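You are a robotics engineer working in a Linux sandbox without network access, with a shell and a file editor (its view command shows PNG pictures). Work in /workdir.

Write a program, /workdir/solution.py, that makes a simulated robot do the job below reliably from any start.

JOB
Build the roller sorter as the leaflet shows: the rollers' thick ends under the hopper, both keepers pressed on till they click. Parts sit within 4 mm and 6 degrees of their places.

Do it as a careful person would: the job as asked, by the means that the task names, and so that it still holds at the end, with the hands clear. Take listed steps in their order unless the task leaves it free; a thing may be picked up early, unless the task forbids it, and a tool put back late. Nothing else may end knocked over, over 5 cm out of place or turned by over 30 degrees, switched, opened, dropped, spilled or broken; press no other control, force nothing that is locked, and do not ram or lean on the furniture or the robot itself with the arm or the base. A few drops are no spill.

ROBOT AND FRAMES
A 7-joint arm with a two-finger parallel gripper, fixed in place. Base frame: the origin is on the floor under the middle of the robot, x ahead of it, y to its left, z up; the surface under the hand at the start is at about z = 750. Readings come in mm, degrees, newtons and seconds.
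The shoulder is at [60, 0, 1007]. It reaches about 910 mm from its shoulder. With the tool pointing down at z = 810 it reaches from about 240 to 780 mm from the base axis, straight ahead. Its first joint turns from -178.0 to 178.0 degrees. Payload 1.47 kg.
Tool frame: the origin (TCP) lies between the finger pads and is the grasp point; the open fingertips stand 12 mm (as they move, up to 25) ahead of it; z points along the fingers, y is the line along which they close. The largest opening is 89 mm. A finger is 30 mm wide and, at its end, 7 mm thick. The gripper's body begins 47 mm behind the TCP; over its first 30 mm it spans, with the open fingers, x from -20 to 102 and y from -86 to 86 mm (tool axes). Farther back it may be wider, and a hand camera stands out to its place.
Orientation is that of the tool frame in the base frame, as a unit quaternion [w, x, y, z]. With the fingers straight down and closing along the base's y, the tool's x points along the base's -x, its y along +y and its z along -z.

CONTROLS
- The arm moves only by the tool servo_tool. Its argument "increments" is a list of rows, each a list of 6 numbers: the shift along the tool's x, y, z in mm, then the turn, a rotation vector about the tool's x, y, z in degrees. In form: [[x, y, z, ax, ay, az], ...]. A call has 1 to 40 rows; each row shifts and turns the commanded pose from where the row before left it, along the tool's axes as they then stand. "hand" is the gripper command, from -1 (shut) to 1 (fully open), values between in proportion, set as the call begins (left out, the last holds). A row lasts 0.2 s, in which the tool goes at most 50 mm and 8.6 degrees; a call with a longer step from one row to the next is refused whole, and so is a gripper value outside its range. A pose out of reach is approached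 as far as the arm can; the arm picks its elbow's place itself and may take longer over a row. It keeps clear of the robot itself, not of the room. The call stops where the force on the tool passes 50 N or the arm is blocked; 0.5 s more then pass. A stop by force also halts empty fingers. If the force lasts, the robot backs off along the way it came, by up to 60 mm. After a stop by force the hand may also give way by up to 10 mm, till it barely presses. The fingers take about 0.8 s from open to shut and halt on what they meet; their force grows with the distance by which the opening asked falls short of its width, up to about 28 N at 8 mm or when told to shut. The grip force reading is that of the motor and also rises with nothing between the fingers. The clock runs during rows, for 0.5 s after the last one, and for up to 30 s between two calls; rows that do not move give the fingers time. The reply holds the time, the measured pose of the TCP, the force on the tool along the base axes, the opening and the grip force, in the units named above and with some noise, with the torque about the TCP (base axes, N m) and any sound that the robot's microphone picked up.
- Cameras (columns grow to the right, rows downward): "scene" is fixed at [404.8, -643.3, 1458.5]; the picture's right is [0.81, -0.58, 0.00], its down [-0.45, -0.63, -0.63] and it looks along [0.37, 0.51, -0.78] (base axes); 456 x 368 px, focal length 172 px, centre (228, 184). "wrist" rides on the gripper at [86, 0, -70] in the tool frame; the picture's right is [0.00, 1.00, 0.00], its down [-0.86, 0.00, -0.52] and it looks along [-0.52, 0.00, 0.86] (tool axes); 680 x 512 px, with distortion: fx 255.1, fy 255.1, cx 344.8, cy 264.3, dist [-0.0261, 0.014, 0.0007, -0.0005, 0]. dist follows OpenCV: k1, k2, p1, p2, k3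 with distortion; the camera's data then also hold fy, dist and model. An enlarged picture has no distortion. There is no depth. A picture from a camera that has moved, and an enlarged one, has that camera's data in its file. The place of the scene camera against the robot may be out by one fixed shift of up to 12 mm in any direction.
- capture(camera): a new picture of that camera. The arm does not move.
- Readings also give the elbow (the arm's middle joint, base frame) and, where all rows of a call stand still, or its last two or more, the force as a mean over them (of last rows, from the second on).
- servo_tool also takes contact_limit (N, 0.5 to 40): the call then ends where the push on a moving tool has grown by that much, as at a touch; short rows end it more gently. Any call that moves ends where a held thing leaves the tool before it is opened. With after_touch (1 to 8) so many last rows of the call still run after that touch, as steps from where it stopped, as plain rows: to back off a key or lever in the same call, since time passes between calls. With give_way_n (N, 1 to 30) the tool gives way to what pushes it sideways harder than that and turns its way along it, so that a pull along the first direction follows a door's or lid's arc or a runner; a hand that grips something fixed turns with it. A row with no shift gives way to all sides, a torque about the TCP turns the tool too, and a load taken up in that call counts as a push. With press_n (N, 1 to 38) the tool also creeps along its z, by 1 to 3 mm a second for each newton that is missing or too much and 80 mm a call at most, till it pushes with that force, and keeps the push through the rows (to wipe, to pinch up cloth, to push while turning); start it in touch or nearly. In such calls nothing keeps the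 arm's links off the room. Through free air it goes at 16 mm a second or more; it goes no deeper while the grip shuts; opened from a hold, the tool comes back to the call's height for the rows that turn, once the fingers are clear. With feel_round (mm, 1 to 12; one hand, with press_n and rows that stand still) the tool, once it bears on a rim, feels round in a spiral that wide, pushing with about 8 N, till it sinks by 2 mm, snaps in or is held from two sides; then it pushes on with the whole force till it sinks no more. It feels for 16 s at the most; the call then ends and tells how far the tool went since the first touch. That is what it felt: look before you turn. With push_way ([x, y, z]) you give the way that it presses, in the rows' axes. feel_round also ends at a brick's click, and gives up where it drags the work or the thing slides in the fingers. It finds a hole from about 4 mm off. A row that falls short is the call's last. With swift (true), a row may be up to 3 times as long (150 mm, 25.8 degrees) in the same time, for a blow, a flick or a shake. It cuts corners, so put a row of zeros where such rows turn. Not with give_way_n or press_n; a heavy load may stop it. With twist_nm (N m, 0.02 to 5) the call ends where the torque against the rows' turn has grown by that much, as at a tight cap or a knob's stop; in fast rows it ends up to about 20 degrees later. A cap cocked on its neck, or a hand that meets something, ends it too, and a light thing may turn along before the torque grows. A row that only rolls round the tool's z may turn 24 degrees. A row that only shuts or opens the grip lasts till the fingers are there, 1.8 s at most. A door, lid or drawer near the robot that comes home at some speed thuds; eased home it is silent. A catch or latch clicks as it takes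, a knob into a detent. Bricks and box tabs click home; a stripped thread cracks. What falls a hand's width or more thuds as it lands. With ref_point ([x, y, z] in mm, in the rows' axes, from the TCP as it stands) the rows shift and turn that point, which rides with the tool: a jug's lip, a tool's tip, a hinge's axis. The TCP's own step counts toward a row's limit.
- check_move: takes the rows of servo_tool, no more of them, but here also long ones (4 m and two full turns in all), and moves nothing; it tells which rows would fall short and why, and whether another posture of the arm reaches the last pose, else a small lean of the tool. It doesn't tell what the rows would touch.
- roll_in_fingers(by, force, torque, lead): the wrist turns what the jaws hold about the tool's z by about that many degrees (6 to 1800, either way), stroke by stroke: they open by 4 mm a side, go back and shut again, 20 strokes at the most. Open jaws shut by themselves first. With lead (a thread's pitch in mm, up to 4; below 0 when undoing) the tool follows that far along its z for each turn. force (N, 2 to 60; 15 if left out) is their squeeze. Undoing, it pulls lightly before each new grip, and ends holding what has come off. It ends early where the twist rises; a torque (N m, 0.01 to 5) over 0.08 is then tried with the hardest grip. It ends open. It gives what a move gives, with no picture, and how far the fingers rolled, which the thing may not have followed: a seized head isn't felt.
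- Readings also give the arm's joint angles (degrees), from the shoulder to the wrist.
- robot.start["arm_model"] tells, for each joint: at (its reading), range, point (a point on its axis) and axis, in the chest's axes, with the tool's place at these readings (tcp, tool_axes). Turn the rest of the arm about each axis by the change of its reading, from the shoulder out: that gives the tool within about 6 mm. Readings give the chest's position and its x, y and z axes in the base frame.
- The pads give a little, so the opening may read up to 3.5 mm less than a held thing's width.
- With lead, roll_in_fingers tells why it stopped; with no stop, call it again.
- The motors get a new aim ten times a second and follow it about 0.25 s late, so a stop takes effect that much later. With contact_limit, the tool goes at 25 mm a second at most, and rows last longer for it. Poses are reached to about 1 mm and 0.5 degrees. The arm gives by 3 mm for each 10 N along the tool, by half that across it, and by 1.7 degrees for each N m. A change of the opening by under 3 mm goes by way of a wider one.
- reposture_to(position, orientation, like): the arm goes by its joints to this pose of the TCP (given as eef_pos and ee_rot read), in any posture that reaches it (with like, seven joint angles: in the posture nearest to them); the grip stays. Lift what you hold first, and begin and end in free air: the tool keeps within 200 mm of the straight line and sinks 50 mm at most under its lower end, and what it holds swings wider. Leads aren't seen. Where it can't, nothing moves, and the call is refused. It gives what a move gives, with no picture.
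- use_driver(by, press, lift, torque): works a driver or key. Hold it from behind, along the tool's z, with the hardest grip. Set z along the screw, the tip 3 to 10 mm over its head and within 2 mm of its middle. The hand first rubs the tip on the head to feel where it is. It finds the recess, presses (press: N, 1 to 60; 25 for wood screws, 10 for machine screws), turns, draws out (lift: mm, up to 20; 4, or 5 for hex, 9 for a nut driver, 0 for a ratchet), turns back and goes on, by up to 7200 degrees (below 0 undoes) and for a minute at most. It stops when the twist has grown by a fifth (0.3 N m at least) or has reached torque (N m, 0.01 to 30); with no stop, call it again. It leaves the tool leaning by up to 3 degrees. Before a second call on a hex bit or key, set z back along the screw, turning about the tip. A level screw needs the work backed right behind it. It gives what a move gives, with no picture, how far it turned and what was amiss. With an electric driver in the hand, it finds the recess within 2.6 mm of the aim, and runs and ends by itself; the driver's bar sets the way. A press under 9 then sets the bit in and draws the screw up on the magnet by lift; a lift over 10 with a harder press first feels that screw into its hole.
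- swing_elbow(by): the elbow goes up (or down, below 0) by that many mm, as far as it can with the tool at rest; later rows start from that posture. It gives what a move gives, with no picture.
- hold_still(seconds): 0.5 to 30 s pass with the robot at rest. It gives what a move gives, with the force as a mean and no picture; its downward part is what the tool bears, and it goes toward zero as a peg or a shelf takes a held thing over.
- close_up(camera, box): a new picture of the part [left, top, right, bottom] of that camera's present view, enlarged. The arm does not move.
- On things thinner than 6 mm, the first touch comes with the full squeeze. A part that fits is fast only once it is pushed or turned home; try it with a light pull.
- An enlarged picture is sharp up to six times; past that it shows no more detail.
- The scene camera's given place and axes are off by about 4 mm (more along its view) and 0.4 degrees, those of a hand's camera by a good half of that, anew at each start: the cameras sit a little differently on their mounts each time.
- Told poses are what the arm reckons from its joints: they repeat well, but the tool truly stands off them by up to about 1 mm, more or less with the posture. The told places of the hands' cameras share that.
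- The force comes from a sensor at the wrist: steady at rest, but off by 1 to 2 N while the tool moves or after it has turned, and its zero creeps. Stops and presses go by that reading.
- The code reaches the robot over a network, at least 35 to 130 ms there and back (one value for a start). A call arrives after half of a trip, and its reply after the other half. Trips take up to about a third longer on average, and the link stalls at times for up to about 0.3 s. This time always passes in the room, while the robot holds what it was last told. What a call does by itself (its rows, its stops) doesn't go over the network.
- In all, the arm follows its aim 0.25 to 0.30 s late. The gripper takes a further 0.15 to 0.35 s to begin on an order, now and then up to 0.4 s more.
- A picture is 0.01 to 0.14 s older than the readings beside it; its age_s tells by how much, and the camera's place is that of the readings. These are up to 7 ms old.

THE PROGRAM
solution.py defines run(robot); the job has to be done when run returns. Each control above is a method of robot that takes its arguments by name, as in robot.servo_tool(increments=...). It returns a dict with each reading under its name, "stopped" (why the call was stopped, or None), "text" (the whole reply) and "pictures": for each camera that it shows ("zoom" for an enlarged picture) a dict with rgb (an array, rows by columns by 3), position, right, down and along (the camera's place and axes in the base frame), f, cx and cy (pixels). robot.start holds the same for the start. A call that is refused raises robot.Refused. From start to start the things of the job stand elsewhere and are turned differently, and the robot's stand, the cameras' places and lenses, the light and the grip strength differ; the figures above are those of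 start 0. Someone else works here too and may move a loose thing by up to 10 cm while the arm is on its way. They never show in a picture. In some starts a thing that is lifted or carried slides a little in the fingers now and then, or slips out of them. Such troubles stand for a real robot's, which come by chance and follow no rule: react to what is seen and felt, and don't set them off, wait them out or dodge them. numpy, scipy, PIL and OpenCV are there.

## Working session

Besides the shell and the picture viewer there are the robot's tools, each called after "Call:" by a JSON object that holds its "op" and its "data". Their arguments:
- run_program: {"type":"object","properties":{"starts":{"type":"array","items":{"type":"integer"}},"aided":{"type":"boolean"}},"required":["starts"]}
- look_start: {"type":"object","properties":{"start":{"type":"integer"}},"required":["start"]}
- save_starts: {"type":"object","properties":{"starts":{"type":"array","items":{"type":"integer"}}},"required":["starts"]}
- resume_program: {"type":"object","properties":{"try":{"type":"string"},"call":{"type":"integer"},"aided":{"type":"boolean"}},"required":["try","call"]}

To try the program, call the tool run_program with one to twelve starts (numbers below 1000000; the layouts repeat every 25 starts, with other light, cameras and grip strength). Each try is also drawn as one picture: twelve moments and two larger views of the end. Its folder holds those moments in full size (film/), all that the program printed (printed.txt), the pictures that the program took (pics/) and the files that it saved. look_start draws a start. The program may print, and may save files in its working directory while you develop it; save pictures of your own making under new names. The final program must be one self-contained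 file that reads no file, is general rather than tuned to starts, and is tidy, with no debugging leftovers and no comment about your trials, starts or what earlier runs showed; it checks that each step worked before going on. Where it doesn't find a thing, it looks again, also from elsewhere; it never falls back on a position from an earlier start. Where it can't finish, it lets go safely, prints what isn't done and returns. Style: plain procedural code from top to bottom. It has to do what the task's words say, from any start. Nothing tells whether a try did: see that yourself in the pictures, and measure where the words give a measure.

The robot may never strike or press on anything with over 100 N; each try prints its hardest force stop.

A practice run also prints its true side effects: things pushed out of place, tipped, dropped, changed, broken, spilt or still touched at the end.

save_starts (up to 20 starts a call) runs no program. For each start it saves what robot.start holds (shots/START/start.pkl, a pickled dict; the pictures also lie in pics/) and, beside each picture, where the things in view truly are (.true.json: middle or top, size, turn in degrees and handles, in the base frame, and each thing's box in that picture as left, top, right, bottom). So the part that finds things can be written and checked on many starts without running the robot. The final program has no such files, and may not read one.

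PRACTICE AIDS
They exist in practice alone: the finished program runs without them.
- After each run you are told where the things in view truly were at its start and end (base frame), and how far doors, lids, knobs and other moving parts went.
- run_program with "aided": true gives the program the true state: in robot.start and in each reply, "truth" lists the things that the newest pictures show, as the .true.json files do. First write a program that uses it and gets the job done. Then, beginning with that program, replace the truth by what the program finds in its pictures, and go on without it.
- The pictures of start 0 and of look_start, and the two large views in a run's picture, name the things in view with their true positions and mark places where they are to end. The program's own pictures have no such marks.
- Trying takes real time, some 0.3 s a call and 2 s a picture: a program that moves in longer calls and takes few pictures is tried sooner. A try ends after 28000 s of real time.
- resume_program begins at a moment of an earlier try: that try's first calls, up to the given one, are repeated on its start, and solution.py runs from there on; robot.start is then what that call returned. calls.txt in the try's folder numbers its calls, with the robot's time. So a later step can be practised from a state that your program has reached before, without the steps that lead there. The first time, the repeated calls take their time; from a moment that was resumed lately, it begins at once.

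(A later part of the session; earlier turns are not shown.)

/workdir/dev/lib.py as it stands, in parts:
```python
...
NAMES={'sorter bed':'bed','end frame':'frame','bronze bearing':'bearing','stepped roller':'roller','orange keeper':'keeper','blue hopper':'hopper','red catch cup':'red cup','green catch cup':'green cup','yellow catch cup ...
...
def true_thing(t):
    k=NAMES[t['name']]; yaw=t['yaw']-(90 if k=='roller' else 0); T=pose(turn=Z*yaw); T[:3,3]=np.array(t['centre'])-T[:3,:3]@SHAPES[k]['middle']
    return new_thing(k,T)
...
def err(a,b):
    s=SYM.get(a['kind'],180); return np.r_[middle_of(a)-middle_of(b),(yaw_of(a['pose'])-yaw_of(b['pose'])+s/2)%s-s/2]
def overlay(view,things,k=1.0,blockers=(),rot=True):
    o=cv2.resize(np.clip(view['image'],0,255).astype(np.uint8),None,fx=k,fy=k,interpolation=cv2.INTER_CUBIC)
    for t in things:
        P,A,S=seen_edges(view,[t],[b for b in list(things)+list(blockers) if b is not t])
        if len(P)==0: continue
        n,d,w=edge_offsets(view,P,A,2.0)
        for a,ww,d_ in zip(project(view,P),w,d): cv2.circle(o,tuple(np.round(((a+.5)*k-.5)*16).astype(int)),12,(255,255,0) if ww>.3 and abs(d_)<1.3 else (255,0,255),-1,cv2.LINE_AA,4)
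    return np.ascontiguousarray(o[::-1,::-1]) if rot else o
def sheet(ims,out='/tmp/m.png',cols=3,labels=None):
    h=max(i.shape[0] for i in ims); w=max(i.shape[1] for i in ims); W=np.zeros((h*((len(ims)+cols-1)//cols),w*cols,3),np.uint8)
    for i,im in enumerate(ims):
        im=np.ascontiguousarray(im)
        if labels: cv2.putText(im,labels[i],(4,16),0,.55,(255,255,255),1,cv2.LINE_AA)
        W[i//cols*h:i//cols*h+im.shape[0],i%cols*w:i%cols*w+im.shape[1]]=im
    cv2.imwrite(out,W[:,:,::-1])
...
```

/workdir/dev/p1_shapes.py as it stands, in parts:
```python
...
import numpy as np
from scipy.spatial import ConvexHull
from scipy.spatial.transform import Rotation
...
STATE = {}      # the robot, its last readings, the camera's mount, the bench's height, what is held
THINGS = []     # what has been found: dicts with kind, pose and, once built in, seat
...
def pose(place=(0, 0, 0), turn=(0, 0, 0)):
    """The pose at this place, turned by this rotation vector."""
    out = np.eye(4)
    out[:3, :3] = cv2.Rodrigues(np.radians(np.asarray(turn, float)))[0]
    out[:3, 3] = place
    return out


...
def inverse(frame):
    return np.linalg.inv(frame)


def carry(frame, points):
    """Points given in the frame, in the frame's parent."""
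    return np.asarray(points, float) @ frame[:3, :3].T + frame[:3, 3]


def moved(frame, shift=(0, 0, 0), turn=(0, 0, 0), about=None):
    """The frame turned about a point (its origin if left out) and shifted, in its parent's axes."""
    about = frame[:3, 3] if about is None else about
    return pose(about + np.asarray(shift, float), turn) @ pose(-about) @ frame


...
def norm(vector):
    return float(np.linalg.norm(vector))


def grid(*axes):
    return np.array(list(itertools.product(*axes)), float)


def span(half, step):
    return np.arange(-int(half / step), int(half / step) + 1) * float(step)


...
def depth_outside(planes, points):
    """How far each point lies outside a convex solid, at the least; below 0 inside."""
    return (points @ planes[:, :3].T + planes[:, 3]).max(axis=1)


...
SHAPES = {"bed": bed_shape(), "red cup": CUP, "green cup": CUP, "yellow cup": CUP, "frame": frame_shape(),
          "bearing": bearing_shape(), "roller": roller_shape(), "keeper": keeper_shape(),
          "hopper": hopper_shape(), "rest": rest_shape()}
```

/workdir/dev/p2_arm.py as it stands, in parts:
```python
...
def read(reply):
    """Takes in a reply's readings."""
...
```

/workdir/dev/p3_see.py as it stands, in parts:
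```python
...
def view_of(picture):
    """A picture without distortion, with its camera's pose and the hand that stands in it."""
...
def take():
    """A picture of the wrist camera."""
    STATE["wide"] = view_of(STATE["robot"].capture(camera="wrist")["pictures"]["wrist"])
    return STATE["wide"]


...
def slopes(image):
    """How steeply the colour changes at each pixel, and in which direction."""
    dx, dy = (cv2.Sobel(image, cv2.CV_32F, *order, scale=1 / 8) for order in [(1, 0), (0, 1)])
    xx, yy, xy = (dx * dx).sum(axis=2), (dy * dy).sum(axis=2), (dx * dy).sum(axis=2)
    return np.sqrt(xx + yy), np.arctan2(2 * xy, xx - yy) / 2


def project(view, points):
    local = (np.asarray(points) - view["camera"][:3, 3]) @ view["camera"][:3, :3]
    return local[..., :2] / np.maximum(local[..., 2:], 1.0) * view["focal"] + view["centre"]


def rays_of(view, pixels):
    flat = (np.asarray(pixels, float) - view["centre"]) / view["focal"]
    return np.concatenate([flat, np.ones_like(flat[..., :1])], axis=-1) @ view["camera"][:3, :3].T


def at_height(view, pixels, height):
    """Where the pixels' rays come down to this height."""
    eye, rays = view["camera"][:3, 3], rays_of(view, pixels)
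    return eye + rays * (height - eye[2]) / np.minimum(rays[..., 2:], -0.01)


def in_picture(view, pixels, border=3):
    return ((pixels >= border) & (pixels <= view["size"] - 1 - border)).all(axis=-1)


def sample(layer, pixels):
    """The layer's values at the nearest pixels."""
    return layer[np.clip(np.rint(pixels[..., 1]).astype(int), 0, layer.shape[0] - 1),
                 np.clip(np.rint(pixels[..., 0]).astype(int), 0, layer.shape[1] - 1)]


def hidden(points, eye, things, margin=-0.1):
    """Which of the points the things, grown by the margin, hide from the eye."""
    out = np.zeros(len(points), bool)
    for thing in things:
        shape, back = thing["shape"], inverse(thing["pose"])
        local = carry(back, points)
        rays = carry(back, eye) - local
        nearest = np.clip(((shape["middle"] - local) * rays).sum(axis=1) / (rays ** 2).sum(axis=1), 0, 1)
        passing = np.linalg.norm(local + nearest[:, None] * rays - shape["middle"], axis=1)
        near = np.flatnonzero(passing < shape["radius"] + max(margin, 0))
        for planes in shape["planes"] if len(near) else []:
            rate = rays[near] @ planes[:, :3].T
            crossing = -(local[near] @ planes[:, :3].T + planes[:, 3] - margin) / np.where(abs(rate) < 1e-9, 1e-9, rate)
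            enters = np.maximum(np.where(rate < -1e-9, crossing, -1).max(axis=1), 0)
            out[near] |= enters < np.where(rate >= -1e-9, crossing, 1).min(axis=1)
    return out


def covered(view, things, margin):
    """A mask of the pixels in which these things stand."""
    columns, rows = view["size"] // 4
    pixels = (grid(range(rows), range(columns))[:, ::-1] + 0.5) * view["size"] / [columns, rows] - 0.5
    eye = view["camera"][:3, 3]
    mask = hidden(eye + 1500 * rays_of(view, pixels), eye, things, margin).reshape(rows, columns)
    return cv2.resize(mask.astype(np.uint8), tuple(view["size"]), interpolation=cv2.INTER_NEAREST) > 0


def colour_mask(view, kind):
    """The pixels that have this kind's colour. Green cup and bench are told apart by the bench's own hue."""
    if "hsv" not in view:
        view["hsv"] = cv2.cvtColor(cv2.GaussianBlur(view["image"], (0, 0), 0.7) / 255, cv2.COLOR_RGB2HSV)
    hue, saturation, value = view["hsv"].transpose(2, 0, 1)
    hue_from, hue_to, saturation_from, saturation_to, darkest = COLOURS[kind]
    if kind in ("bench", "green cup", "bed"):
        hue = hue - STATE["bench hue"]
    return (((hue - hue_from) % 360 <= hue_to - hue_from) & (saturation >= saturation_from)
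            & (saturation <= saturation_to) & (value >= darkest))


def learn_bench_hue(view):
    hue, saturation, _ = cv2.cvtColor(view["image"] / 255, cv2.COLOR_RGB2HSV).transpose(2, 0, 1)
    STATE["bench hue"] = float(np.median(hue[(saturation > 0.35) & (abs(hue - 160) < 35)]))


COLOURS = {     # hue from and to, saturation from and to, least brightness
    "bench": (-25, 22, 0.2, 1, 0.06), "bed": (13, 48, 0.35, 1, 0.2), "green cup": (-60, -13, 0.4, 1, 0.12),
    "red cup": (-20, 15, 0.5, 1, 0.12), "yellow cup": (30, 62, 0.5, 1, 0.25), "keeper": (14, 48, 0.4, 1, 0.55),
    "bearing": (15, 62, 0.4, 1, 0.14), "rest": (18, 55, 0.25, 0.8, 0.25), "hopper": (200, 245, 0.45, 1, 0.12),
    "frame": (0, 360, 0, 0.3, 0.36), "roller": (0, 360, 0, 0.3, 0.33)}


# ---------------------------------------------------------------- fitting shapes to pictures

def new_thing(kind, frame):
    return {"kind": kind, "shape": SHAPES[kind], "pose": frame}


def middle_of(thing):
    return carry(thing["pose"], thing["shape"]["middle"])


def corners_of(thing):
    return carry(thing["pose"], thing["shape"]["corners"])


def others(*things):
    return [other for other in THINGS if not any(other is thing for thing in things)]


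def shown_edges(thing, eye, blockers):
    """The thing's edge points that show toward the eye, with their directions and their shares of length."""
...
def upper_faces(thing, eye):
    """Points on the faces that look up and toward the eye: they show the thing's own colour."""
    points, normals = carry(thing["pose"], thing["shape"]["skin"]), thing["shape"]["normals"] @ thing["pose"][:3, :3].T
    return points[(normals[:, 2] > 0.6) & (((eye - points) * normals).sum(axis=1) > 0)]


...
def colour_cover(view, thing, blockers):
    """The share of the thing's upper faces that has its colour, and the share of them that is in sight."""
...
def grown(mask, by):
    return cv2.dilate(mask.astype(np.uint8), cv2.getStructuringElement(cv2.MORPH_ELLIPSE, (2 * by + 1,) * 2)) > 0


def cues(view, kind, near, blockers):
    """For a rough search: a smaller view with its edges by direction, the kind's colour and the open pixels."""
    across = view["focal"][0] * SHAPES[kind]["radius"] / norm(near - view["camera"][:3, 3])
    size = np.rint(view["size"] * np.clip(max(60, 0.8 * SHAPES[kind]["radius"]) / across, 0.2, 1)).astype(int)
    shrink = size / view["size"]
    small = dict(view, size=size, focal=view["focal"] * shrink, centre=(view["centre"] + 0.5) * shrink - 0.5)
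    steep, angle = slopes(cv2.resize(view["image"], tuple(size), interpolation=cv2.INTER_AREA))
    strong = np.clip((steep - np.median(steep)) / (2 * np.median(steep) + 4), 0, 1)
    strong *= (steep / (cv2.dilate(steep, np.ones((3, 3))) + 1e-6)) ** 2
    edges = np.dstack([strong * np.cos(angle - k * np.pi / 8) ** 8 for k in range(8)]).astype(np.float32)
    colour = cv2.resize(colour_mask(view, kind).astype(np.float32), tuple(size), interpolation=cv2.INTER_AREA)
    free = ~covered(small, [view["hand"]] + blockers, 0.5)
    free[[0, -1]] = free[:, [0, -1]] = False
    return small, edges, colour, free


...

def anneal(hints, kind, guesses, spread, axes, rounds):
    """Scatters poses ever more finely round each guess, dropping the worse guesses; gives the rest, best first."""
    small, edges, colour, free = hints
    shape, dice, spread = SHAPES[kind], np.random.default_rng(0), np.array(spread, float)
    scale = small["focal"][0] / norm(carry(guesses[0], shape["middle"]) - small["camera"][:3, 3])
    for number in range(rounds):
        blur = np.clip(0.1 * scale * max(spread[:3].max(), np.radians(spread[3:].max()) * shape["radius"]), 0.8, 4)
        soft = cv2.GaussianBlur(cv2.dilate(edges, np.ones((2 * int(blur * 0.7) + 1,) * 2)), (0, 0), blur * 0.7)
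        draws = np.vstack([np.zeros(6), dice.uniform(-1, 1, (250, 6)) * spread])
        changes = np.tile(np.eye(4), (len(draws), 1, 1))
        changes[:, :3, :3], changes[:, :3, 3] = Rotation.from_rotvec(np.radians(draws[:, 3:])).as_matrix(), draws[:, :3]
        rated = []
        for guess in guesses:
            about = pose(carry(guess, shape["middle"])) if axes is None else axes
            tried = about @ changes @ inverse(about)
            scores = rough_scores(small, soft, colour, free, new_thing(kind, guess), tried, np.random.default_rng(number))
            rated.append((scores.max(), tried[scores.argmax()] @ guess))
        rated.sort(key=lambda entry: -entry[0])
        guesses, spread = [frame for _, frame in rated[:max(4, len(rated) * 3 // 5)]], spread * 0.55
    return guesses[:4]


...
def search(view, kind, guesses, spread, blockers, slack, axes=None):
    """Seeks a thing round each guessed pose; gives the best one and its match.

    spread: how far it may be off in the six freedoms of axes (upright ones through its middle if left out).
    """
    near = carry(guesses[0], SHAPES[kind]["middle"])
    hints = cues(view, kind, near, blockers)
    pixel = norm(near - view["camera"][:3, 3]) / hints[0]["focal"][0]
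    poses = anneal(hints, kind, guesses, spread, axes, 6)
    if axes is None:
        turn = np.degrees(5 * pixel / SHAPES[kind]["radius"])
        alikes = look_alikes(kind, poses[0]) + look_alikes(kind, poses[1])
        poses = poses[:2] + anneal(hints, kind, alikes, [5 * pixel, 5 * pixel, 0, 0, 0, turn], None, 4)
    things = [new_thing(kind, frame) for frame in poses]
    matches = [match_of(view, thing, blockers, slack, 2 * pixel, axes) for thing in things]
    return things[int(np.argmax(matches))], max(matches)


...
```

```bash
cd /workdir; cat > dev/p4_find.py <<'E'


# ---------------------------------------------------------------- finding things

def of_kind(kind):
    return [thing for thing in THINGS if thing["kind"] == kind]


def forget(thing):
    THINGS[:] = others(thing)


def resting_poses(kind, fallen):
    """How a thing of this kind stands on the bench, or may lie there after a fall."""
    if kind == "roller":
        return [pose([0, 0, STATE["bench"] + height]) for height in ([24.0, 16.0] if fallen else [24.0])]
    turns = [0 * X]
    if fallen and kind not in ("bed", "rest"):
        turns += [180 * X, 90 * X, 90 * Y] + ([-90 * X] if kind == "hopper" else [])
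    poses = [pose(turn=turn) for turn in turns]
    return [moved(frame, Z * (STATE["bench"] - carry(frame, SHAPES[kind]["corners"])[:, 2].min())) for frame in poses]


def blobs(view, kind):
    """The middle pixels of unexplained patches on the bench that have this kind's colour, largest first."""
    known = covered(view, THINGS + [view["hand"]], 3.0)
    mask = cv2.morphologyEx((colour_mask(view, kind) & ~known).astype(np.uint8), cv2.MORPH_OPEN, np.ones((3, 3)))
    count, labels = cv2.connectedComponents(grown(mask, 3).astype(np.uint8))
    plain = colour_mask(view, "bench") | known
    radius, found = SHAPES[kind]["radius"], []
    for label in range(1, count):
        pixels = np.argwhere((labels == label) & (mask > 0))[:, ::-1]
        middle = pixels.mean(axis=0)
        place = at_height(view, middle, STATE["bench"] + 20)
        pixel = (place - view["camera"][:3, 3]) @ view["camera"][:3, 2] / view["focal"][0]
        area = len(pixels) * pixel ** 2
        round_it = project(view, place + grid(span(1.5 * radius + 20, 8), span(1.5 * radius + 20, 8), [0]))
        if 0.08 < area / radius ** 2 < 5 and norm(place[:2]) < 1050 and sample(plain, round_it).mean() > 0.3:
            found.append((area, middle))
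    return [middle for _, middle in sorted(found, key=lambda entry: -entry[0])]


def guesses_at(view, kind, pixel, fallen):
    """Resting poses, turned all round, whose middles would show at this pixel."""
    guesses = []
    for frame in resting_poses(kind, fallen):
        middle = carry(frame, SHAPES[kind]["middle"])
        shift = (at_height(view, pixel, middle[2] + 0.5 * (middle[2] - STATE["bench"])) - middle) * [1, 1, 0]
        whole = kind in ("bed", "hopper", "roller") or abs(frame[2, 2]) < 0.5
        guesses += [moved(frame, shift, Z * turn, middle) for turn in range(0, 360 if whole else 180, 30)]
    return guesses


def overlaps(thing, things):
    """Whether a good part of the thing would lie inside the others."""
    points = carry(thing["pose"], thing["shape"]["skin"] - 3 * thing["shape"]["normals"])
    return any((depth_in(other, points) < 0).mean() > 0.1 for other in things)


def depth_in(thing, points):
    """How far each point lies outside the thing, at the least."""
    local = carry(inverse(thing["pose"]), points)
    return np.min([depth_outside(planes, local) for planes in thing["shape"]["planes"]], axis=0)


def discover(view, fallen=False):
    """Seeks the things that are still missing in this picture, and checks each one in an enlarged picture."""
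    for kind, count in COUNTS.items():
        radius, tried = SHAPES[kind]["radius"], []
        while len(of_kind(kind)) < count and len(tried) < 8:
            fresh = [pixel for pixel in blobs(view, kind) if all(norm(pixel - old) > 3 for old in tried)]
            if not fresh:
                break
            tried.append(fresh[0])
            rough, match = search(view, kind, guesses_at(view, kind, fresh[0], fallen),
                                  [0.6 * radius, 0.6 * radius, 0, 0, 0, 20], THINGS, ROUGHLY_ON_BENCH)
            if match < 0.35 or colour_cover(view, rough, THINGS)[1] < 0.6:
                continue
            close = take_close(middle_of(rough) + 1.3 * (corners_of(rough) - middle_of(rough)))
            guesses = guesses_at(close, kind, project(close, middle_of(rough)), fallen) if radius < 100 else []
            thing, match = search(close, kind, [rough["pose"]] + guesses, [8, 8, 0, 0, 0, 20], THINGS, ROUGHLY_ON_BENCH)
            note("found", kind, match, thing, close)
            if match > SURE and not overlaps(thing, THINGS):
                THINGS.append(thing)


def paper_mask(view):
    """The pixels of large white sheets, with what is printed on them."""
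    hue, saturation, value = view["hsv"].transpose(2, 0, 1)
    white = (saturation < 0.25) & (value > 0.5) & ~covered(view, THINGS + [view["hand"]], 5.0)
    white = cv2.morphologyEx(white.astype(np.uint8), cv2.MORPH_OPEN, np.ones((5, 5)))
    sheets = np.zeros_like(white)
    for outline in cv2.findContours(grown(white, 2).astype(np.uint8), cv2.RETR_EXTERNAL, cv2.CHAIN_APPROX_SIMPLE)[0]:
        if cv2.contourArea(outline) > 0.003 * white.size:
            cv2.fillConvexPoly(sheets, cv2.convexHull(outline), 1)
    return sheets > 0


def map_clutter(views):
    """Fills with points the room that, from every view, may hold something other than the known things.

    Strange things count up to a hand's height; above that only paper, such as the standing leaflet, does.
    """
    heights = STATE["bench"] + np.arange(6, 280, 12)
    points = grid(np.arange(120, 1100, 10), span(750, 10), heights)
    low = points[:, 2] < STATE["bench"] + 70
    filled, empty = np.zeros(len(points), int), np.zeros(len(points), bool)
    for view in views:
        pixels = project(view, points)
        seen = in_picture(view, pixels, 8) & ~sample(covered(view, THINGS + [view["hand"]], 6.0), pixels)
        bench = cv2.medianBlur(colour_mask(view, "bench").astype(np.uint8), 5) > 0
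        paper = sample(paper_mask(view), pixels)
        strange = paper | (low & ~sample(bench, pixels))
        filled += seen & strange
        empty |= seen & ~strange
    standing = np.cumprod((~empty & (filled > 0)).reshape(-1, len(heights)), axis=1).ravel() > 0
    STATE["clutter"] = points[standing]
    STATE["bare"] = points[empty & (points[:, 2] == heights[0])]


def calibrate(sightings):
    """Finds how the camera really sits on the hand, from the bed as it showed in several views."""
    bed = of_kind("bed")[0]
    corners = bed["shape"]["corners"]

    def misfit(values):
        mount, placed = pose(values[:3], values[3:6]), moved(bed["pose"], values[6:9], values[9:])
        gaps = [carry(told @ mount @ seen, corners) - carry(placed, corners) for told, seen in sightings]
        return np.r_[np.ravel(gaps) / 2.5, values[:3] / 3, values[3:6] / 0.3,
                     (placed[2, 3] - BENCH_HEIGHT) / 2.0, placed[2, :2] / 0.002]

    values = least_squares(misfit, np.zeros(12), loss="soft_l1").x
    STATE["mount"], bed["pose"] = pose(values[:3], values[3:6]), moved(bed["pose"], values[6:9], values[9:])
    STATE["bench"] = bed["pose"][2, 3]
    note("mount", values[:6], STATE["bench"], np.abs(misfit(values)[:-9]).mean() * 2.5)


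COUNTS = {"bed": 1, "roller": 2, "rest": 1, "red cup": 1, "green cup": 1, "yellow cup": 1, "hopper": 1,
          "keeper": 2, "frame": 2, "bearing": 4}
BENCH_HEIGHT = 750.0
SURE = 0.55                                     # a match above this is the thing itself
ROUGHLY_ON_BENCH = (10, 10, 1.0, 0.2, 0.2, 10)
E
sed -i 's/^from scipy.spatial import ConvexHull/from scipy.optimize import least_squares\nfrom scipy.spatial import ConvexHull/' dev/p1_shapes.py
cat > /tmp/t2.py <<'E'
exec(open('/workdir/dev/lib.py').read())
def note(*a): 
    if a[0]=='found': LOG.append((a[1],round(a[2],2),middle_of(a[3]).round(0)))
def take_close(points):
    wide=STATE['wide']; pixels = np.clip(project(wide, points), 0, wide["size"]); low, high = pixels.min(axis=0), pixels.max(axis=0)
    c=points.mean(0); best=None
    for t,z in ZO:
        if norm(np.array(t['centre'])-c)<25: return view_of(z)
    half = wide["size"] / 2 * np.clip(((high - low + 10) / wide["size"]).max(), 1 / 3, 0.95); m=np.clip((low + high) / 2, half, wide["size"] - half); k=wide['size'][0]/2/half[0]
    A=np.array([[k,0,-(m-half)[0]*k],[0,k,-(m-half)[1]*k]]); im=cv2.warpAffine(wide['image'],A,(680,512),flags=cv2.INTER_CUBIC)
    v={a:b for a,b in wide.items() if a!='hsv'}; v.update(image=im,focal=wide['focal']*k,centre=(wide['centre']-(m-half))*k,grain=float(np.median(slopes(im)[0]))); return v
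ims=[]
for f in sorted(glob.glob('runs/00[56]_*/survey.pkl'))[int(sys.argv[1])::int(sys.argv[2])]:
    d=pickle.load(open(f,'rb')); STATE.update(mount=np.eye(4),gap=88.8,bench=750.); THINGS.clear(); LOG=[]; W=[]; t0=time.time(); TR={}
    for v in d['views']:
        STATE['tool']=v['tool']; w=STATE['wide']=view_of(v['wide']); ZO=v['zooms']; W.append(w)
        if v is d['views'][0]: learn_bench_hue(w)
        colour_mask(w,'bench'); discover(w)
        for t in v['truth']:
            if t['name'] in NAMES: TR[t['name'],tuple(t['centre'])]=true_thing(t)
    t1=time.time(); map_clutter(W); print(f[5:17],len(THINGS),len(TR),round(t1-t0),round(time.time()-t1,1),'rejected',[l[:2] for l in LOG if l[1]<=SURE])
    for T in TR.values():
        es=[err(t,T) for t in of_kind(T['kind'])]
        e=min(es,key=lambda e:norm(e[:3])) if es else None
        if e is None or norm(e[:2])>7 or abs(e[3])>4: print('   BAD',T['kind'],middle_of(T),e)
    im=np.zeros((150,110,3),np.uint8); B=STATE['bare']; im[((750-B[:,1])/10).astype(int).clip(0,149),(B[:,0]/10).astype(int)]=(0,70,50)
    for p in STATE['clutter']: im[min(149,int((750-p[1])/10)),int(p[0]/10)]=cv2.applyColorMap(np.uint8([[(p[2]-750)*.9]]),cv2.COLORMAP_JET)[0,0,::-1]
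    im=cv2.resize(im,None,fx=3,fy=3,interpolation=0)
    for t in THINGS: c=corners_of(t); cv2.polylines(im,[cv2.convexHull((np.c_[c[:,0]+5,755-c[:,1]]*.3).astype(np.int32))],True,(255,255,255))
    ims.append(im)
sheet(ims,f'/tmp/m{sys.argv[1]}.png',cols=7)
E
export OMP_NUM_THREADS=1; (python3 /tmp/t2.py 1 2 > /tmp/o1 2>&1 &) ; time python3 /tmp/t2.py 0 2; sleep 5; cat /tmp/o1
```

```text
Traceback (most recent call last):
  File "/tmp/t2.py", line 18, in <module>
    colour_mask(w,'bench'); discover(w)
                            ~~~~~~~~^^^
  File "/workdir/dev/p4_find.py", line 81, in discover
    thing, match = search(close, kind, [rough["pose"]] + guesses, [8, 8, 0, 0, 0, 20], THINGS, ROUGHLY_ON_BENCH)
                   ~~~~~~^^^^^^^^^^^^^^^^^^^^^^^^^^^^^^^^^^^^^^^^^^^^^^^^^^^^^^^^^^^^^^^^^^^^^^^^^^^^^^^^^^^^^^^
  File "/workdir/dev/p3_see.py", line 315, in search
    alikes = look_alikes(kind, poses[0]) + look_alikes(kind, poses[1])
                                                             ~~~~~^^^
IndexError: list index out of rangeTraceback (most recent call last):
  File "/tmp/t2.py", line 18, in <module>
    colour_mask(w,'bench'); discover(w)
                            ~~~~~~~~^^^
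  File "/workdir/dev/p4_find.py", line 81, in discover
    thing, match = search(close, kind, [rough["pose"]] + guesses, [8, 8, 0, 0, 0, 20], THINGS, ROUGHLY_ON_BENCH)
                   ~~~~~~^^^^^^^^^^^^^^^^^^^^^^^^^^^^^^^^^^^^^^^^^^^^^^^^^^^^^^^^^^^^^^^^^^^^^^^^^^^^^^^^^^^^^^^
  File "/workdir/dev/p3_see.py", line 315, in search
    alikes = look_alikes(kind, poses[0]) + look_alikes(kind, poses[1])
                                                             ~~~~~^^^
IndexError: list index out of range

real	0m3.072s
user	0m2.565s
sys	0m0.322s
```

```bash
cd /workdir; sed -i 's/alikes = look_alikes(kind, poses\[0\]) + look_alikes(kind, poses\[1\])/alikes = [alike for frame in poses[:2] for alike in look_alikes(kind, frame)]/' dev/p3_see.py
export OMP_NUM_THREADS=1; (python3 /tmp/t2.py 1 2 > /tmp/o1 2>&1 &) ; time python3 /tmp/t2.py 0 2; sleep 5; cat /tmp/o1; python3 -c "
import cv2,numpy as np
a=cv2.imread('/tmp/m0.png');b=cv2.imread('/tmp/m1.png');cv2.imwrite('/tmp/m.png',np.vstack([a,b]))"
```

```text
Still running in the background as job /tmp/bash_jobs.1000/5c606bddf314 (pid 1942).
```

View /tmp/m.png

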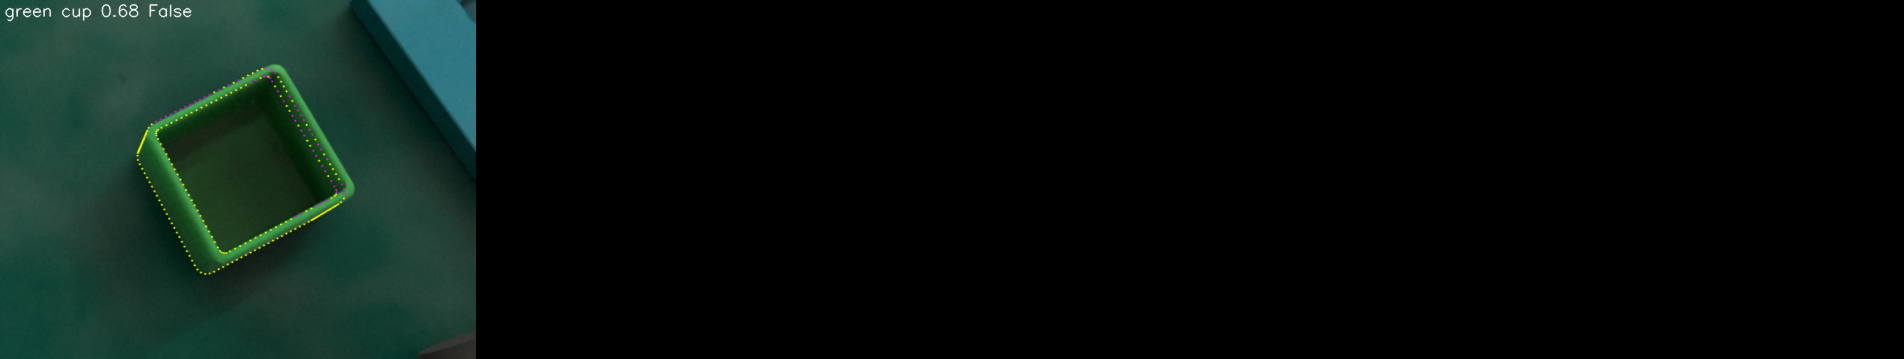

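```bash
cd /workdir; cat /tmp/bash_jobs.1000/5c606bddf314/stdout /tmp/o1; ps aux --sort=-%cpu | head -4; free -m
```

```text
USER       PID %CPU %MEM    VSZ   RSS TTY      STAT START   TIME COMMAND
root      1600  0.3  0.0      0     0 ?        I    21:47   0:05 [kdamond.0]
               total        used        free      shared  buff/cache   available
Mem:            3984         673        3070          13         461        3311
Swap:              0           0           0
```

```bash
cd /workdir; kill -- -$(cat /tmp/bash_jobs.1000/5c606bddf314/pid); pkill -f t2.py; export OMP_NUM_THREADS=1; timeout 400 python3 -u -m cProfile -o /tmp/prof /tmp/t2.py 3 20; python3 -c "
import pstats; pstats.Stats('/tmp/prof').sort_stats('cumtime').print_stats(18)" | tail -24 | cut -c1-150
```

```text
006_start100 16 16 104 1.5 rejected [('frame', 0.28), ('frame', 0.31), ('frame', 0.55), ('bearing', 0.47), ('frame', 0.49), ('roller', 0.28)]
   BAD red cup [ 719. -376.  771.] [5.29 5.83 2.53 0.33]
   BAD yellow cup [ 419. -383.  771.] [  3.94  10.73   0.23 -88.23]
   Ordered by: cumulative time
   List reduced from 2601 to 18 due to restriction <18>

   ncalls  tottime  percall  cumtime  percall filename:lineno(function)
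    514/1    0.010    0.000  186.626  186.626 {built-in method builtins.exec}
        1    0.657    0.657  186.626  186.626 /tmp/t2.py:1(<module>)
        5    0.084    0.017  103.780   20.756 /workdir/dev/p4_find.py:66(discover)
       72    0.042    0.001   94.580    1.314 /workdir/dev/p3_see.py:304(search)
    35591   78.222    0.002   78.222    0.002 {applyColorMap}
      144    1.342    0.009   60.056    0.417 /workdir/dev/p3_see.py:268(anneal)
     5635   17.272    0.003   51.037    0.009 /workdir/dev/p3_see.py:250(rough_scores)
     9230   11.524    0.001   21.999    0.002 /workdir/dev/p3_see.py:69(hidden)
    26045   18.198    0.001   18.211    0.001 /workdir/dev/p3_see.py:43(project)
       72    9.132    0.127   18.092    0.251 /workdir/dev/p3_see.py:234(cues)
      423    0.008    0.000   16.293    0.039 /workdir/dev/p3_see.py:298(match_of)
     6904    1.072    0.000   12.321    0.002 /workdir/dev/p3_see.py:138(shown_edges)
      423    0.559    0.001   11.182    0.026 /workdir/dev/p3_see.py:184(fit)
      145    0.147    0.001   11.104    0.077 /workdir/dev/p3_see.py:87(covered)
   263339   10.849    0.000   10.849    0.000 {method 'reduce' of 'numpy.ufunc' objects}
       63    0.239    0.004    7.656    0.122 /workdir/dev/p4_find.py:24(blobs)
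      662    5.544    0.008    5.635    0.009 /workdir/dev/p3_see.py:96(colour_mask)
      456    0.032    0.000    5.511    0.012 /workdir/dev/p3_see.py:218(colour_cover)
```

```bash
cd /workdir; python3 - <<'E'
s=open('dev/p3_see.py').read()
a=s.index('def covered'); b=s.index('def learn_bench_hue')
s=s[:a]+'''def covered(view, things, margin):
    """A mask of the pixels in which these things, grown by the margin, stand."""
    mask = np.zeros(view["size"][::-1], np.uint8)
    for thing in things:
        for corners in thing["shape"]["solids"]:
            points = carry(thing["pose"], corners)
            ahead = (points - view["camera"][:3, 3]) @ view["camera"][:3, 2]
            if ahead.min() > 10:
                outline = cv2.convexHull(np.rint(project(view, points)).astype(np.int32))
                cv2.fillConvexPoly(mask, outline, 1)
                cv2.polylines(mask, [outline], True, 1, 1 + int(2 * margin * view["focal"][0] / ahead.mean()))
    return mask > 0


def hand_mask(view):
    """A mask of the pixels in which the hand stands."""
    if "hand mask" not in view:
        columns, rows = view["size"] // 6
        pixels = (np.indices((rows, columns)).reshape(2, -1).T[:, ::-1] + 0.5) * view["size"] / [columns, rows] - 0.5
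        eye = view["camera"][:3, 3]
        mask = hidden(eye + 300 * rays_of(view, pixels), eye, [view["hand"]], 1.5).reshape(rows, columns)
        view["hand mask"] = cv2.resize(mask.astype(np.float32), tuple(view["size"])) > 0.3
    return view["hand mask"]


def colour_mask(view, kind):
    """The pixels that have this kind's colour. Greens and teal are told apart by the bench's own hue."""
    if "hsv" not in view:
        view["hsv"] = cv2.split(cv2.cvtColor(cv2.GaussianBlur(view["image"], (0, 0), 0.7) / 255, cv2.COLOR_RGB2HSV))
    if kind not in view:
        hue, saturation, value = view["hsv"]
        hue_from, hue_to, saturation_from, saturation_to, darkest = COLOURS[kind]
        hue = hue - STATE["bench hue"] * (kind in ("bench", "green cup", "bed"))
        view[kind] = (((hue - hue_from) % 360 <= hue_to - hue_from) & (saturation >= saturation_from)
                      & (saturation <= saturation_to) & (value >= darkest))
    return view[kind]


'''+s[b:]
a=s.index('def cues'); b=s.index('def anneal')
s=s[:a]+'''def cues(view, kind, near, reach, blockers):
    """For a rough search near a point: a small cut-out view, its edges by direction, colour and open pixels."""
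    radius = SHAPES[kind]["radius"]
    around = project(view, near + (radius + reach) * grid((-1, 1), (-1, 1), (-1, 1)))
    low = np.clip(around.min(axis=0), 0, view["size"] - 40).astype(int)
    high = np.clip(around.max(axis=0), low + 40, view["size"]).astype(int)
    across = view["focal"][0] * radius / norm(near - view["camera"][:3, 3])
    size = np.rint((high - low) * np.clip(max(60, 0.8 * radius) / across, 0.2, 1)).astype(int)
    shrink = size / (high - low)
    small = {"camera": view["camera"], "size": size, "focal": view["focal"] * shrink,
             "centre": (view["centre"] - low + 0.5) * shrink - 0.5}
    image, colour, taken = (
        cv2.resize(layer[low[1]:high[1], low[0]:high[0]].astype(np.float32), tuple(size), interpolation=cv2.INTER_AREA)
        for layer in (view["image"], colour_mask(view, kind), hand_mask(view) | covered(view, blockers, 0)))
    steep, angle = slopes(image)
    strong = np.clip((steep - np.median(steep)) / (2 * np.median(steep) + 4), 0, 1)
    strong *= (steep / (cv2.dilate(steep, np.ones((3, 3))) + 1e-6)) ** 2
    edges = np.dstack([strong * np.exp(2.5 * (np.cos(2 * angle - k * np.pi / 4) - 1)) for k in range(8)])
    free = 1 - taken
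    free[[0, -1]] = free[:, [0, -1]] = 0
    return small, edges, colour, free


def rough_scores(small, edges, colour, free, thing, changes, dice):
    """How well the thing agrees with the edges and the colour after each of many changes of pose."""
    eye = small["camera"][:3, 3]
    points, along, share = shown_edges(thing, eye, [])
    few = dice.permutation(len(points))[:140]
    spots = np.vstack([points[few], (points + along)[few], dice.permutation(upper_faces(thing, eye))[:60]])
    to_camera = (inverse(small["camera"]) @ changes)[:, :3].transpose(1, 0, 2).reshape(-1, 4)
    x, y, z = (to_camera @ np.c_[spots, np.ones(len(spots))].T).astype(np.float32).reshape(3, len(changes), -1)
    columns, rows = (part / np.maximum(z, 1) * float(small["focal"][k]) + float(small["centre"][k] + 0.5)
                     for k, part in enumerate((x, y)))
    width, height = small["size"]
    cells = np.clip(rows, 0, height - 1).astype(int) * width + np.clip(columns, 0, width - 1).astype(int)
    counted, count = free.take(cells), len(few)
    across, down = (part[:, count:2 * count] - part[:, :count] for part in (columns, rows))
    direction = (np.arctan2(across, -down) * (8 / np.pi) + 8.5).astype(int) & 7
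    on_edges = (counted[:, :count] * edges.take(8 * cells[:, :count] + direction)) @ share[few]
    on_edges /= 0.7 * counted[:, :count] @ share[few] + 0.3 * share[few].sum() + 1e-6
    on_colour = (counted * colour.take(cells))[:, 2 * count:].sum(axis=1) / (counted[:, 2 * count:].sum(axis=1) + 2)
    return (0.05 + on_edges) * (0.1 + on_colour)


'''+s[b:]
s=s.replace("hints = cues(view, kind, near, blockers)","hints = cues(view, kind, near, 1.5 * max(spread[:3]), blockers)")
s=s.replace('''            rate = rays[near] @ planes[:, :3].T
            crossing = -(local[near] @ planes[:, :3].T + planes[:, 3] - margin) / np.where(abs(rate) < 1e-9, 1e-9, rate)
            enters = np.maximum(np.where(rate < -1e-9, crossing, -1).max(axis=1), 0)
            out[near] |= enters < np.where(rate >= -1e-9, crossing, 1).min(axis=1)
''','''            rate = planes[:, :3] @ rays[near].T + 1e-9
            crossing = (margin - planes[:, :3] @ local[near].T - planes[:, 3:]) / rate
            out[near] |= np.where(rate < 0, crossing, 0).max(axis=0, initial=0) < np.where(rate > 0, crossing, 1).min(axis=0)
''')
open('dev/p3_see.py','w').write(s)
s=open('dev/p1_shapes.py').read()
s=s.replace("return (points @ planes[:, :3].T + planes[:, 3]).max(axis=1)","return (planes[:, :3] @ points.T + planes[:, 3:]).max(axis=0)")
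open('dev/p1_shapes.py','w').write(s)
s=open('dev/p4_find.py').read()
s=s.replace('''    known = covered(view, THINGS + [view["hand"]], 3.0)
''','''    known = covered(view, THINGS, 4.0) | hand_mask(view)
''')
s=s.replace('''~covered(view, THINGS + [view["hand"]], 5.0)''','''~covered(view, THINGS, 5.0) & ~hand_mask(view)''').replace('''~sample(covered(view, THINGS + [view["hand"]], 6.0), pixels)''','''~sample(covered(view, THINGS, 6.0) | grown(hand_mask(view), 4), pixels)''')
s=s.replace('''    hue, saturation, value = view["hsv"].transpose(2, 0, 1)
''','''    _, saturation, value = view["hsv"]
''')
s=s.replace('''        if 0.08 < area / radius ** 2 < 5 and norm(place[:2]) < 1050 and sample(plain, round_it).mean() > 0.3:
''','''        steep = view["camera"][2, 3] - place[2] > 0.9 * norm((place - view["camera"][:3, 3])[:2])
        if steep and 0.1 < area / radius ** 2 < 5 and norm(place[:2]) < 1050 and sample(plain, round_it).mean() > 0.3:
''')
open('dev/p4_find.py','w').write(s)
s=open('/tmp/t2.py').read()
s=s.replace("cv2.applyColorMap(np.uint8([[(p[2]-750)*.9]]),cv2.COLORMAP_JET)[0,0,::-1]","JET[int((p[2]-750)*.9)]").replace("ims=[]","ims=[]; JET=cv2.applyColorMap(np.arange(256,dtype=np.uint8)[None],cv2.COLORMAP_JET)[0,:,::-1]")
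s=s.replace("if a!='hsv'","if a not in ['hsv','hand mask',*COLOURS]").replace("LOG.append((a[1],round(a[2],2),middle_of(a[3]).round(0)))","LOG.append((a[1],round(a[2],2),middle_of(a[3]).round(0)))\n    if a[0]=='found' and .4<a[2]<.66: OV.append(cv2.resize(overlay(a[4],[a[3]],blockers=THINGS),None,fx=.6,fy=.6,interpolation=cv2.INTER_AREA)); OL.append(f'{a[1]} {a[2]:.2f}')").replace("def note","OV=[];OL=[]\ndef note").replace("norm(e[:2])>7","norm(e[:2])>12")
s+="\nif OV: sheet(OV[:20],f'/tmp/ov{sys.argv[1]}.png',5,OL)\n"
open('/tmp/t2.py','w').write(s)
E
export OMP_NUM_THREADS=1; timeout 400 python3 -u -m cProfile -o /tmp/prof /tmp/t2.py 3 20; python3 -c "
import pstats; pstats.Stats('/tmp/prof').sort_stats('cumtime').print_stats(14)" | tail -16 | cut -c1-150
```

```text
006_start100 16 16 29 0.4 rejected [('frame', 0.35), ('roller', 0.25)]
    514/1    0.007    0.000   31.044   31.044 {built-in method builtins.exec}
        1    0.056    0.056   31.044   31.044 /tmp/t2.py:1(<module>)
        5    0.030    0.006   28.754    5.751 /workdir/dev/p4_find.py:67(discover)
       55    0.013    0.000   26.496    0.482 /workdir/dev/p3_see.py:330(search)
      110    0.680    0.006   17.274    0.157 /workdir/dev/p3_see.py:294(anneal)
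     4042    3.451    0.001   14.000    0.003 /workdir/dev/p3_see.py:273(rough_scores)
      321    0.004    0.000    7.611    0.024 /workdir/dev/p3_see.py:324(match_of)
      321    0.360    0.001    6.727    0.021 /workdir/dev/p3_see.py:200(fit)
     5009    0.611    0.000    5.922    0.001 /workdir/dev/p3_see.py:154(shown_edges)
     6687    3.878    0.001    5.866    0.001 /workdir/dev/p3_see.py:69(hidden)
     2572    1.729    0.001    3.006    0.001 /workdir/dev/p3_see.py:180(edge_offsets)
   174808    2.561    0.000    2.561    0.000 {method 'reduce' of 'numpy.ufunc' objects}
      967    0.039    0.000    2.371    0.002 /workdir/dev/p3_see.py:165(seen_edges)
    65812    0.073    0.000    1.797    0.000 {method 'sum' of 'numpy.ndarray' objects}
```

```bash
cd /workdir; export OMP_NUM_THREADS=1; rm -f /tmp/ov*.png; (python3 -u /tmp/t2.py 1 2 > /tmp/o1 2>&1 &) ; time python3 -u /tmp/t2.py 0 2; sleep 5; cat /tmp/o1; python3 -c "
import cv2,numpy as np
a=cv2.imread('/tmp/m0.png');b=cv2.imread('/tmp/m1.png');cv2.imwrite('/tmp/m.png',np.vstack([a,b]))"; ls /tmp/ov*
```

```text
005_start26/ 16 16 20 0.4 rejected [('frame', 0.41)]
005_start78/ 16 16 25 0.7 rejected [('frame', 0.39)]
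006_start129 15 16 23 0.5 rejected [('frame', 0.46), ('frame', 0.41)]
   BAD frame [576. 148. 796.] [29.06 80.24  0.36 -9.58]
006_start181 16 16 17 0.4 rejected []
006_start233 16 16 23 0.5 rejected []
006_start285 16 16 25 0.4 rejected []
006_start337 16 16 30 0.5 rejected [('roller', 0.38), ('keeper', 0.49), ('keeper', 0.45), ('keeper', 0.25), ('frame', 0.52), ('frame', 0.54), ('frame', 0.4), ('bearing', 0.35), ('bearing', 0.34)]
005_start52/ 16 16 25 0.4 rejected [('frame', 0.42)]
006_start100 16 16 25 0.5 rejected [('frame', 0.35), ('roller', 0.25)]
006_start155 16 16 25 0.5 rejected [('frame', 0.35)]
006_start207 16 16 22 0.5 rejected [('frame', 0.45), ('bearing', 0.33)]
006_start259 16 16 25 0.4 rejected [('frame', 0.38), ('frame', 0.49), ('rest', 0.41), ('roller', 0.25)]
006_start311 16 16 25 0.4 rejected [('keeper', 0.25), ('frame', 0.35)]
/tmp/ov0.png
/tmp/ov1.png
real	2m48.400s
user	2m45.776s
sys	0m1.496s
```

View /tmp/m.png

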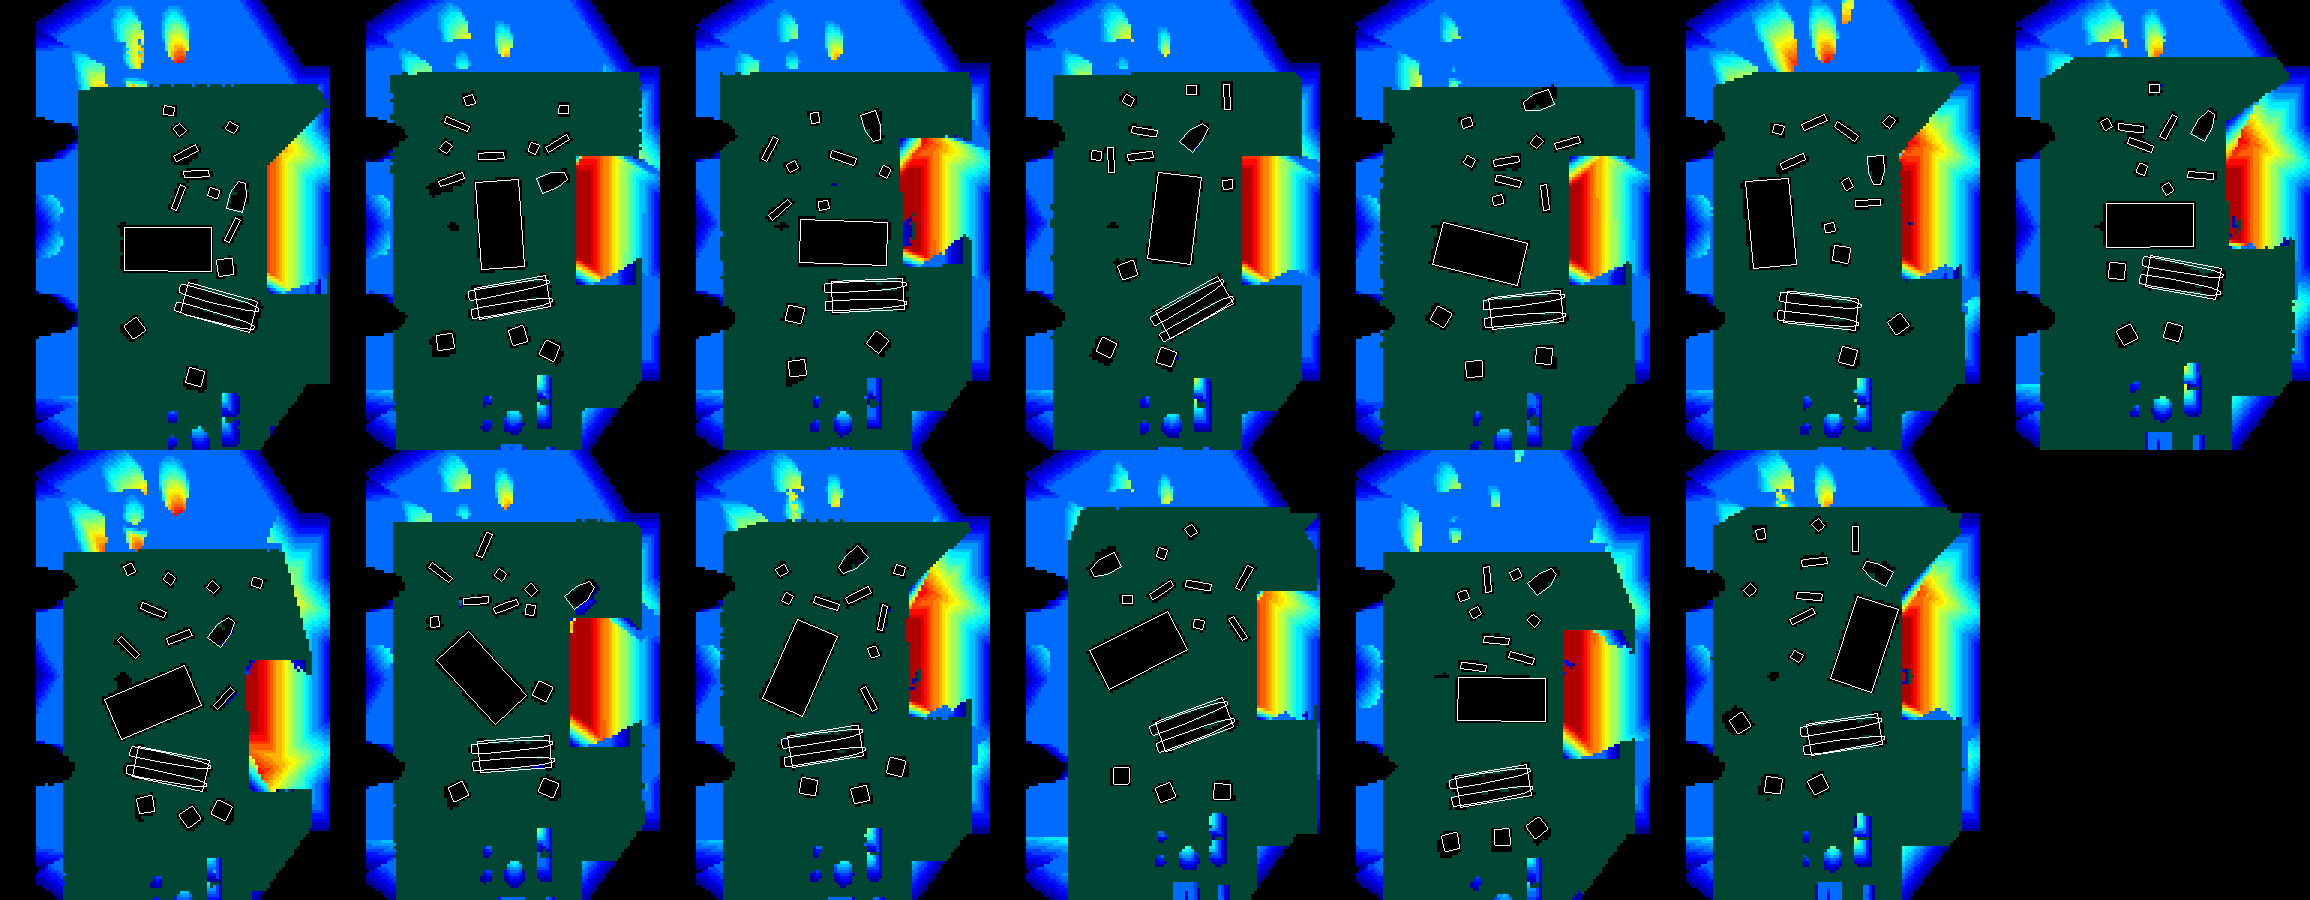

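```bash
cd /workdir; python3 -c "
import cv2,numpy as np
a=cv2.imread('/tmp/ov0.png');b=cv2.imread('/tmp/ov1.png');m=np.vstack([a,b]);print(m.shape);cv2.imwrite('/tmp/m.png',m)"
```

```text
(2460, 2040, 3)
```

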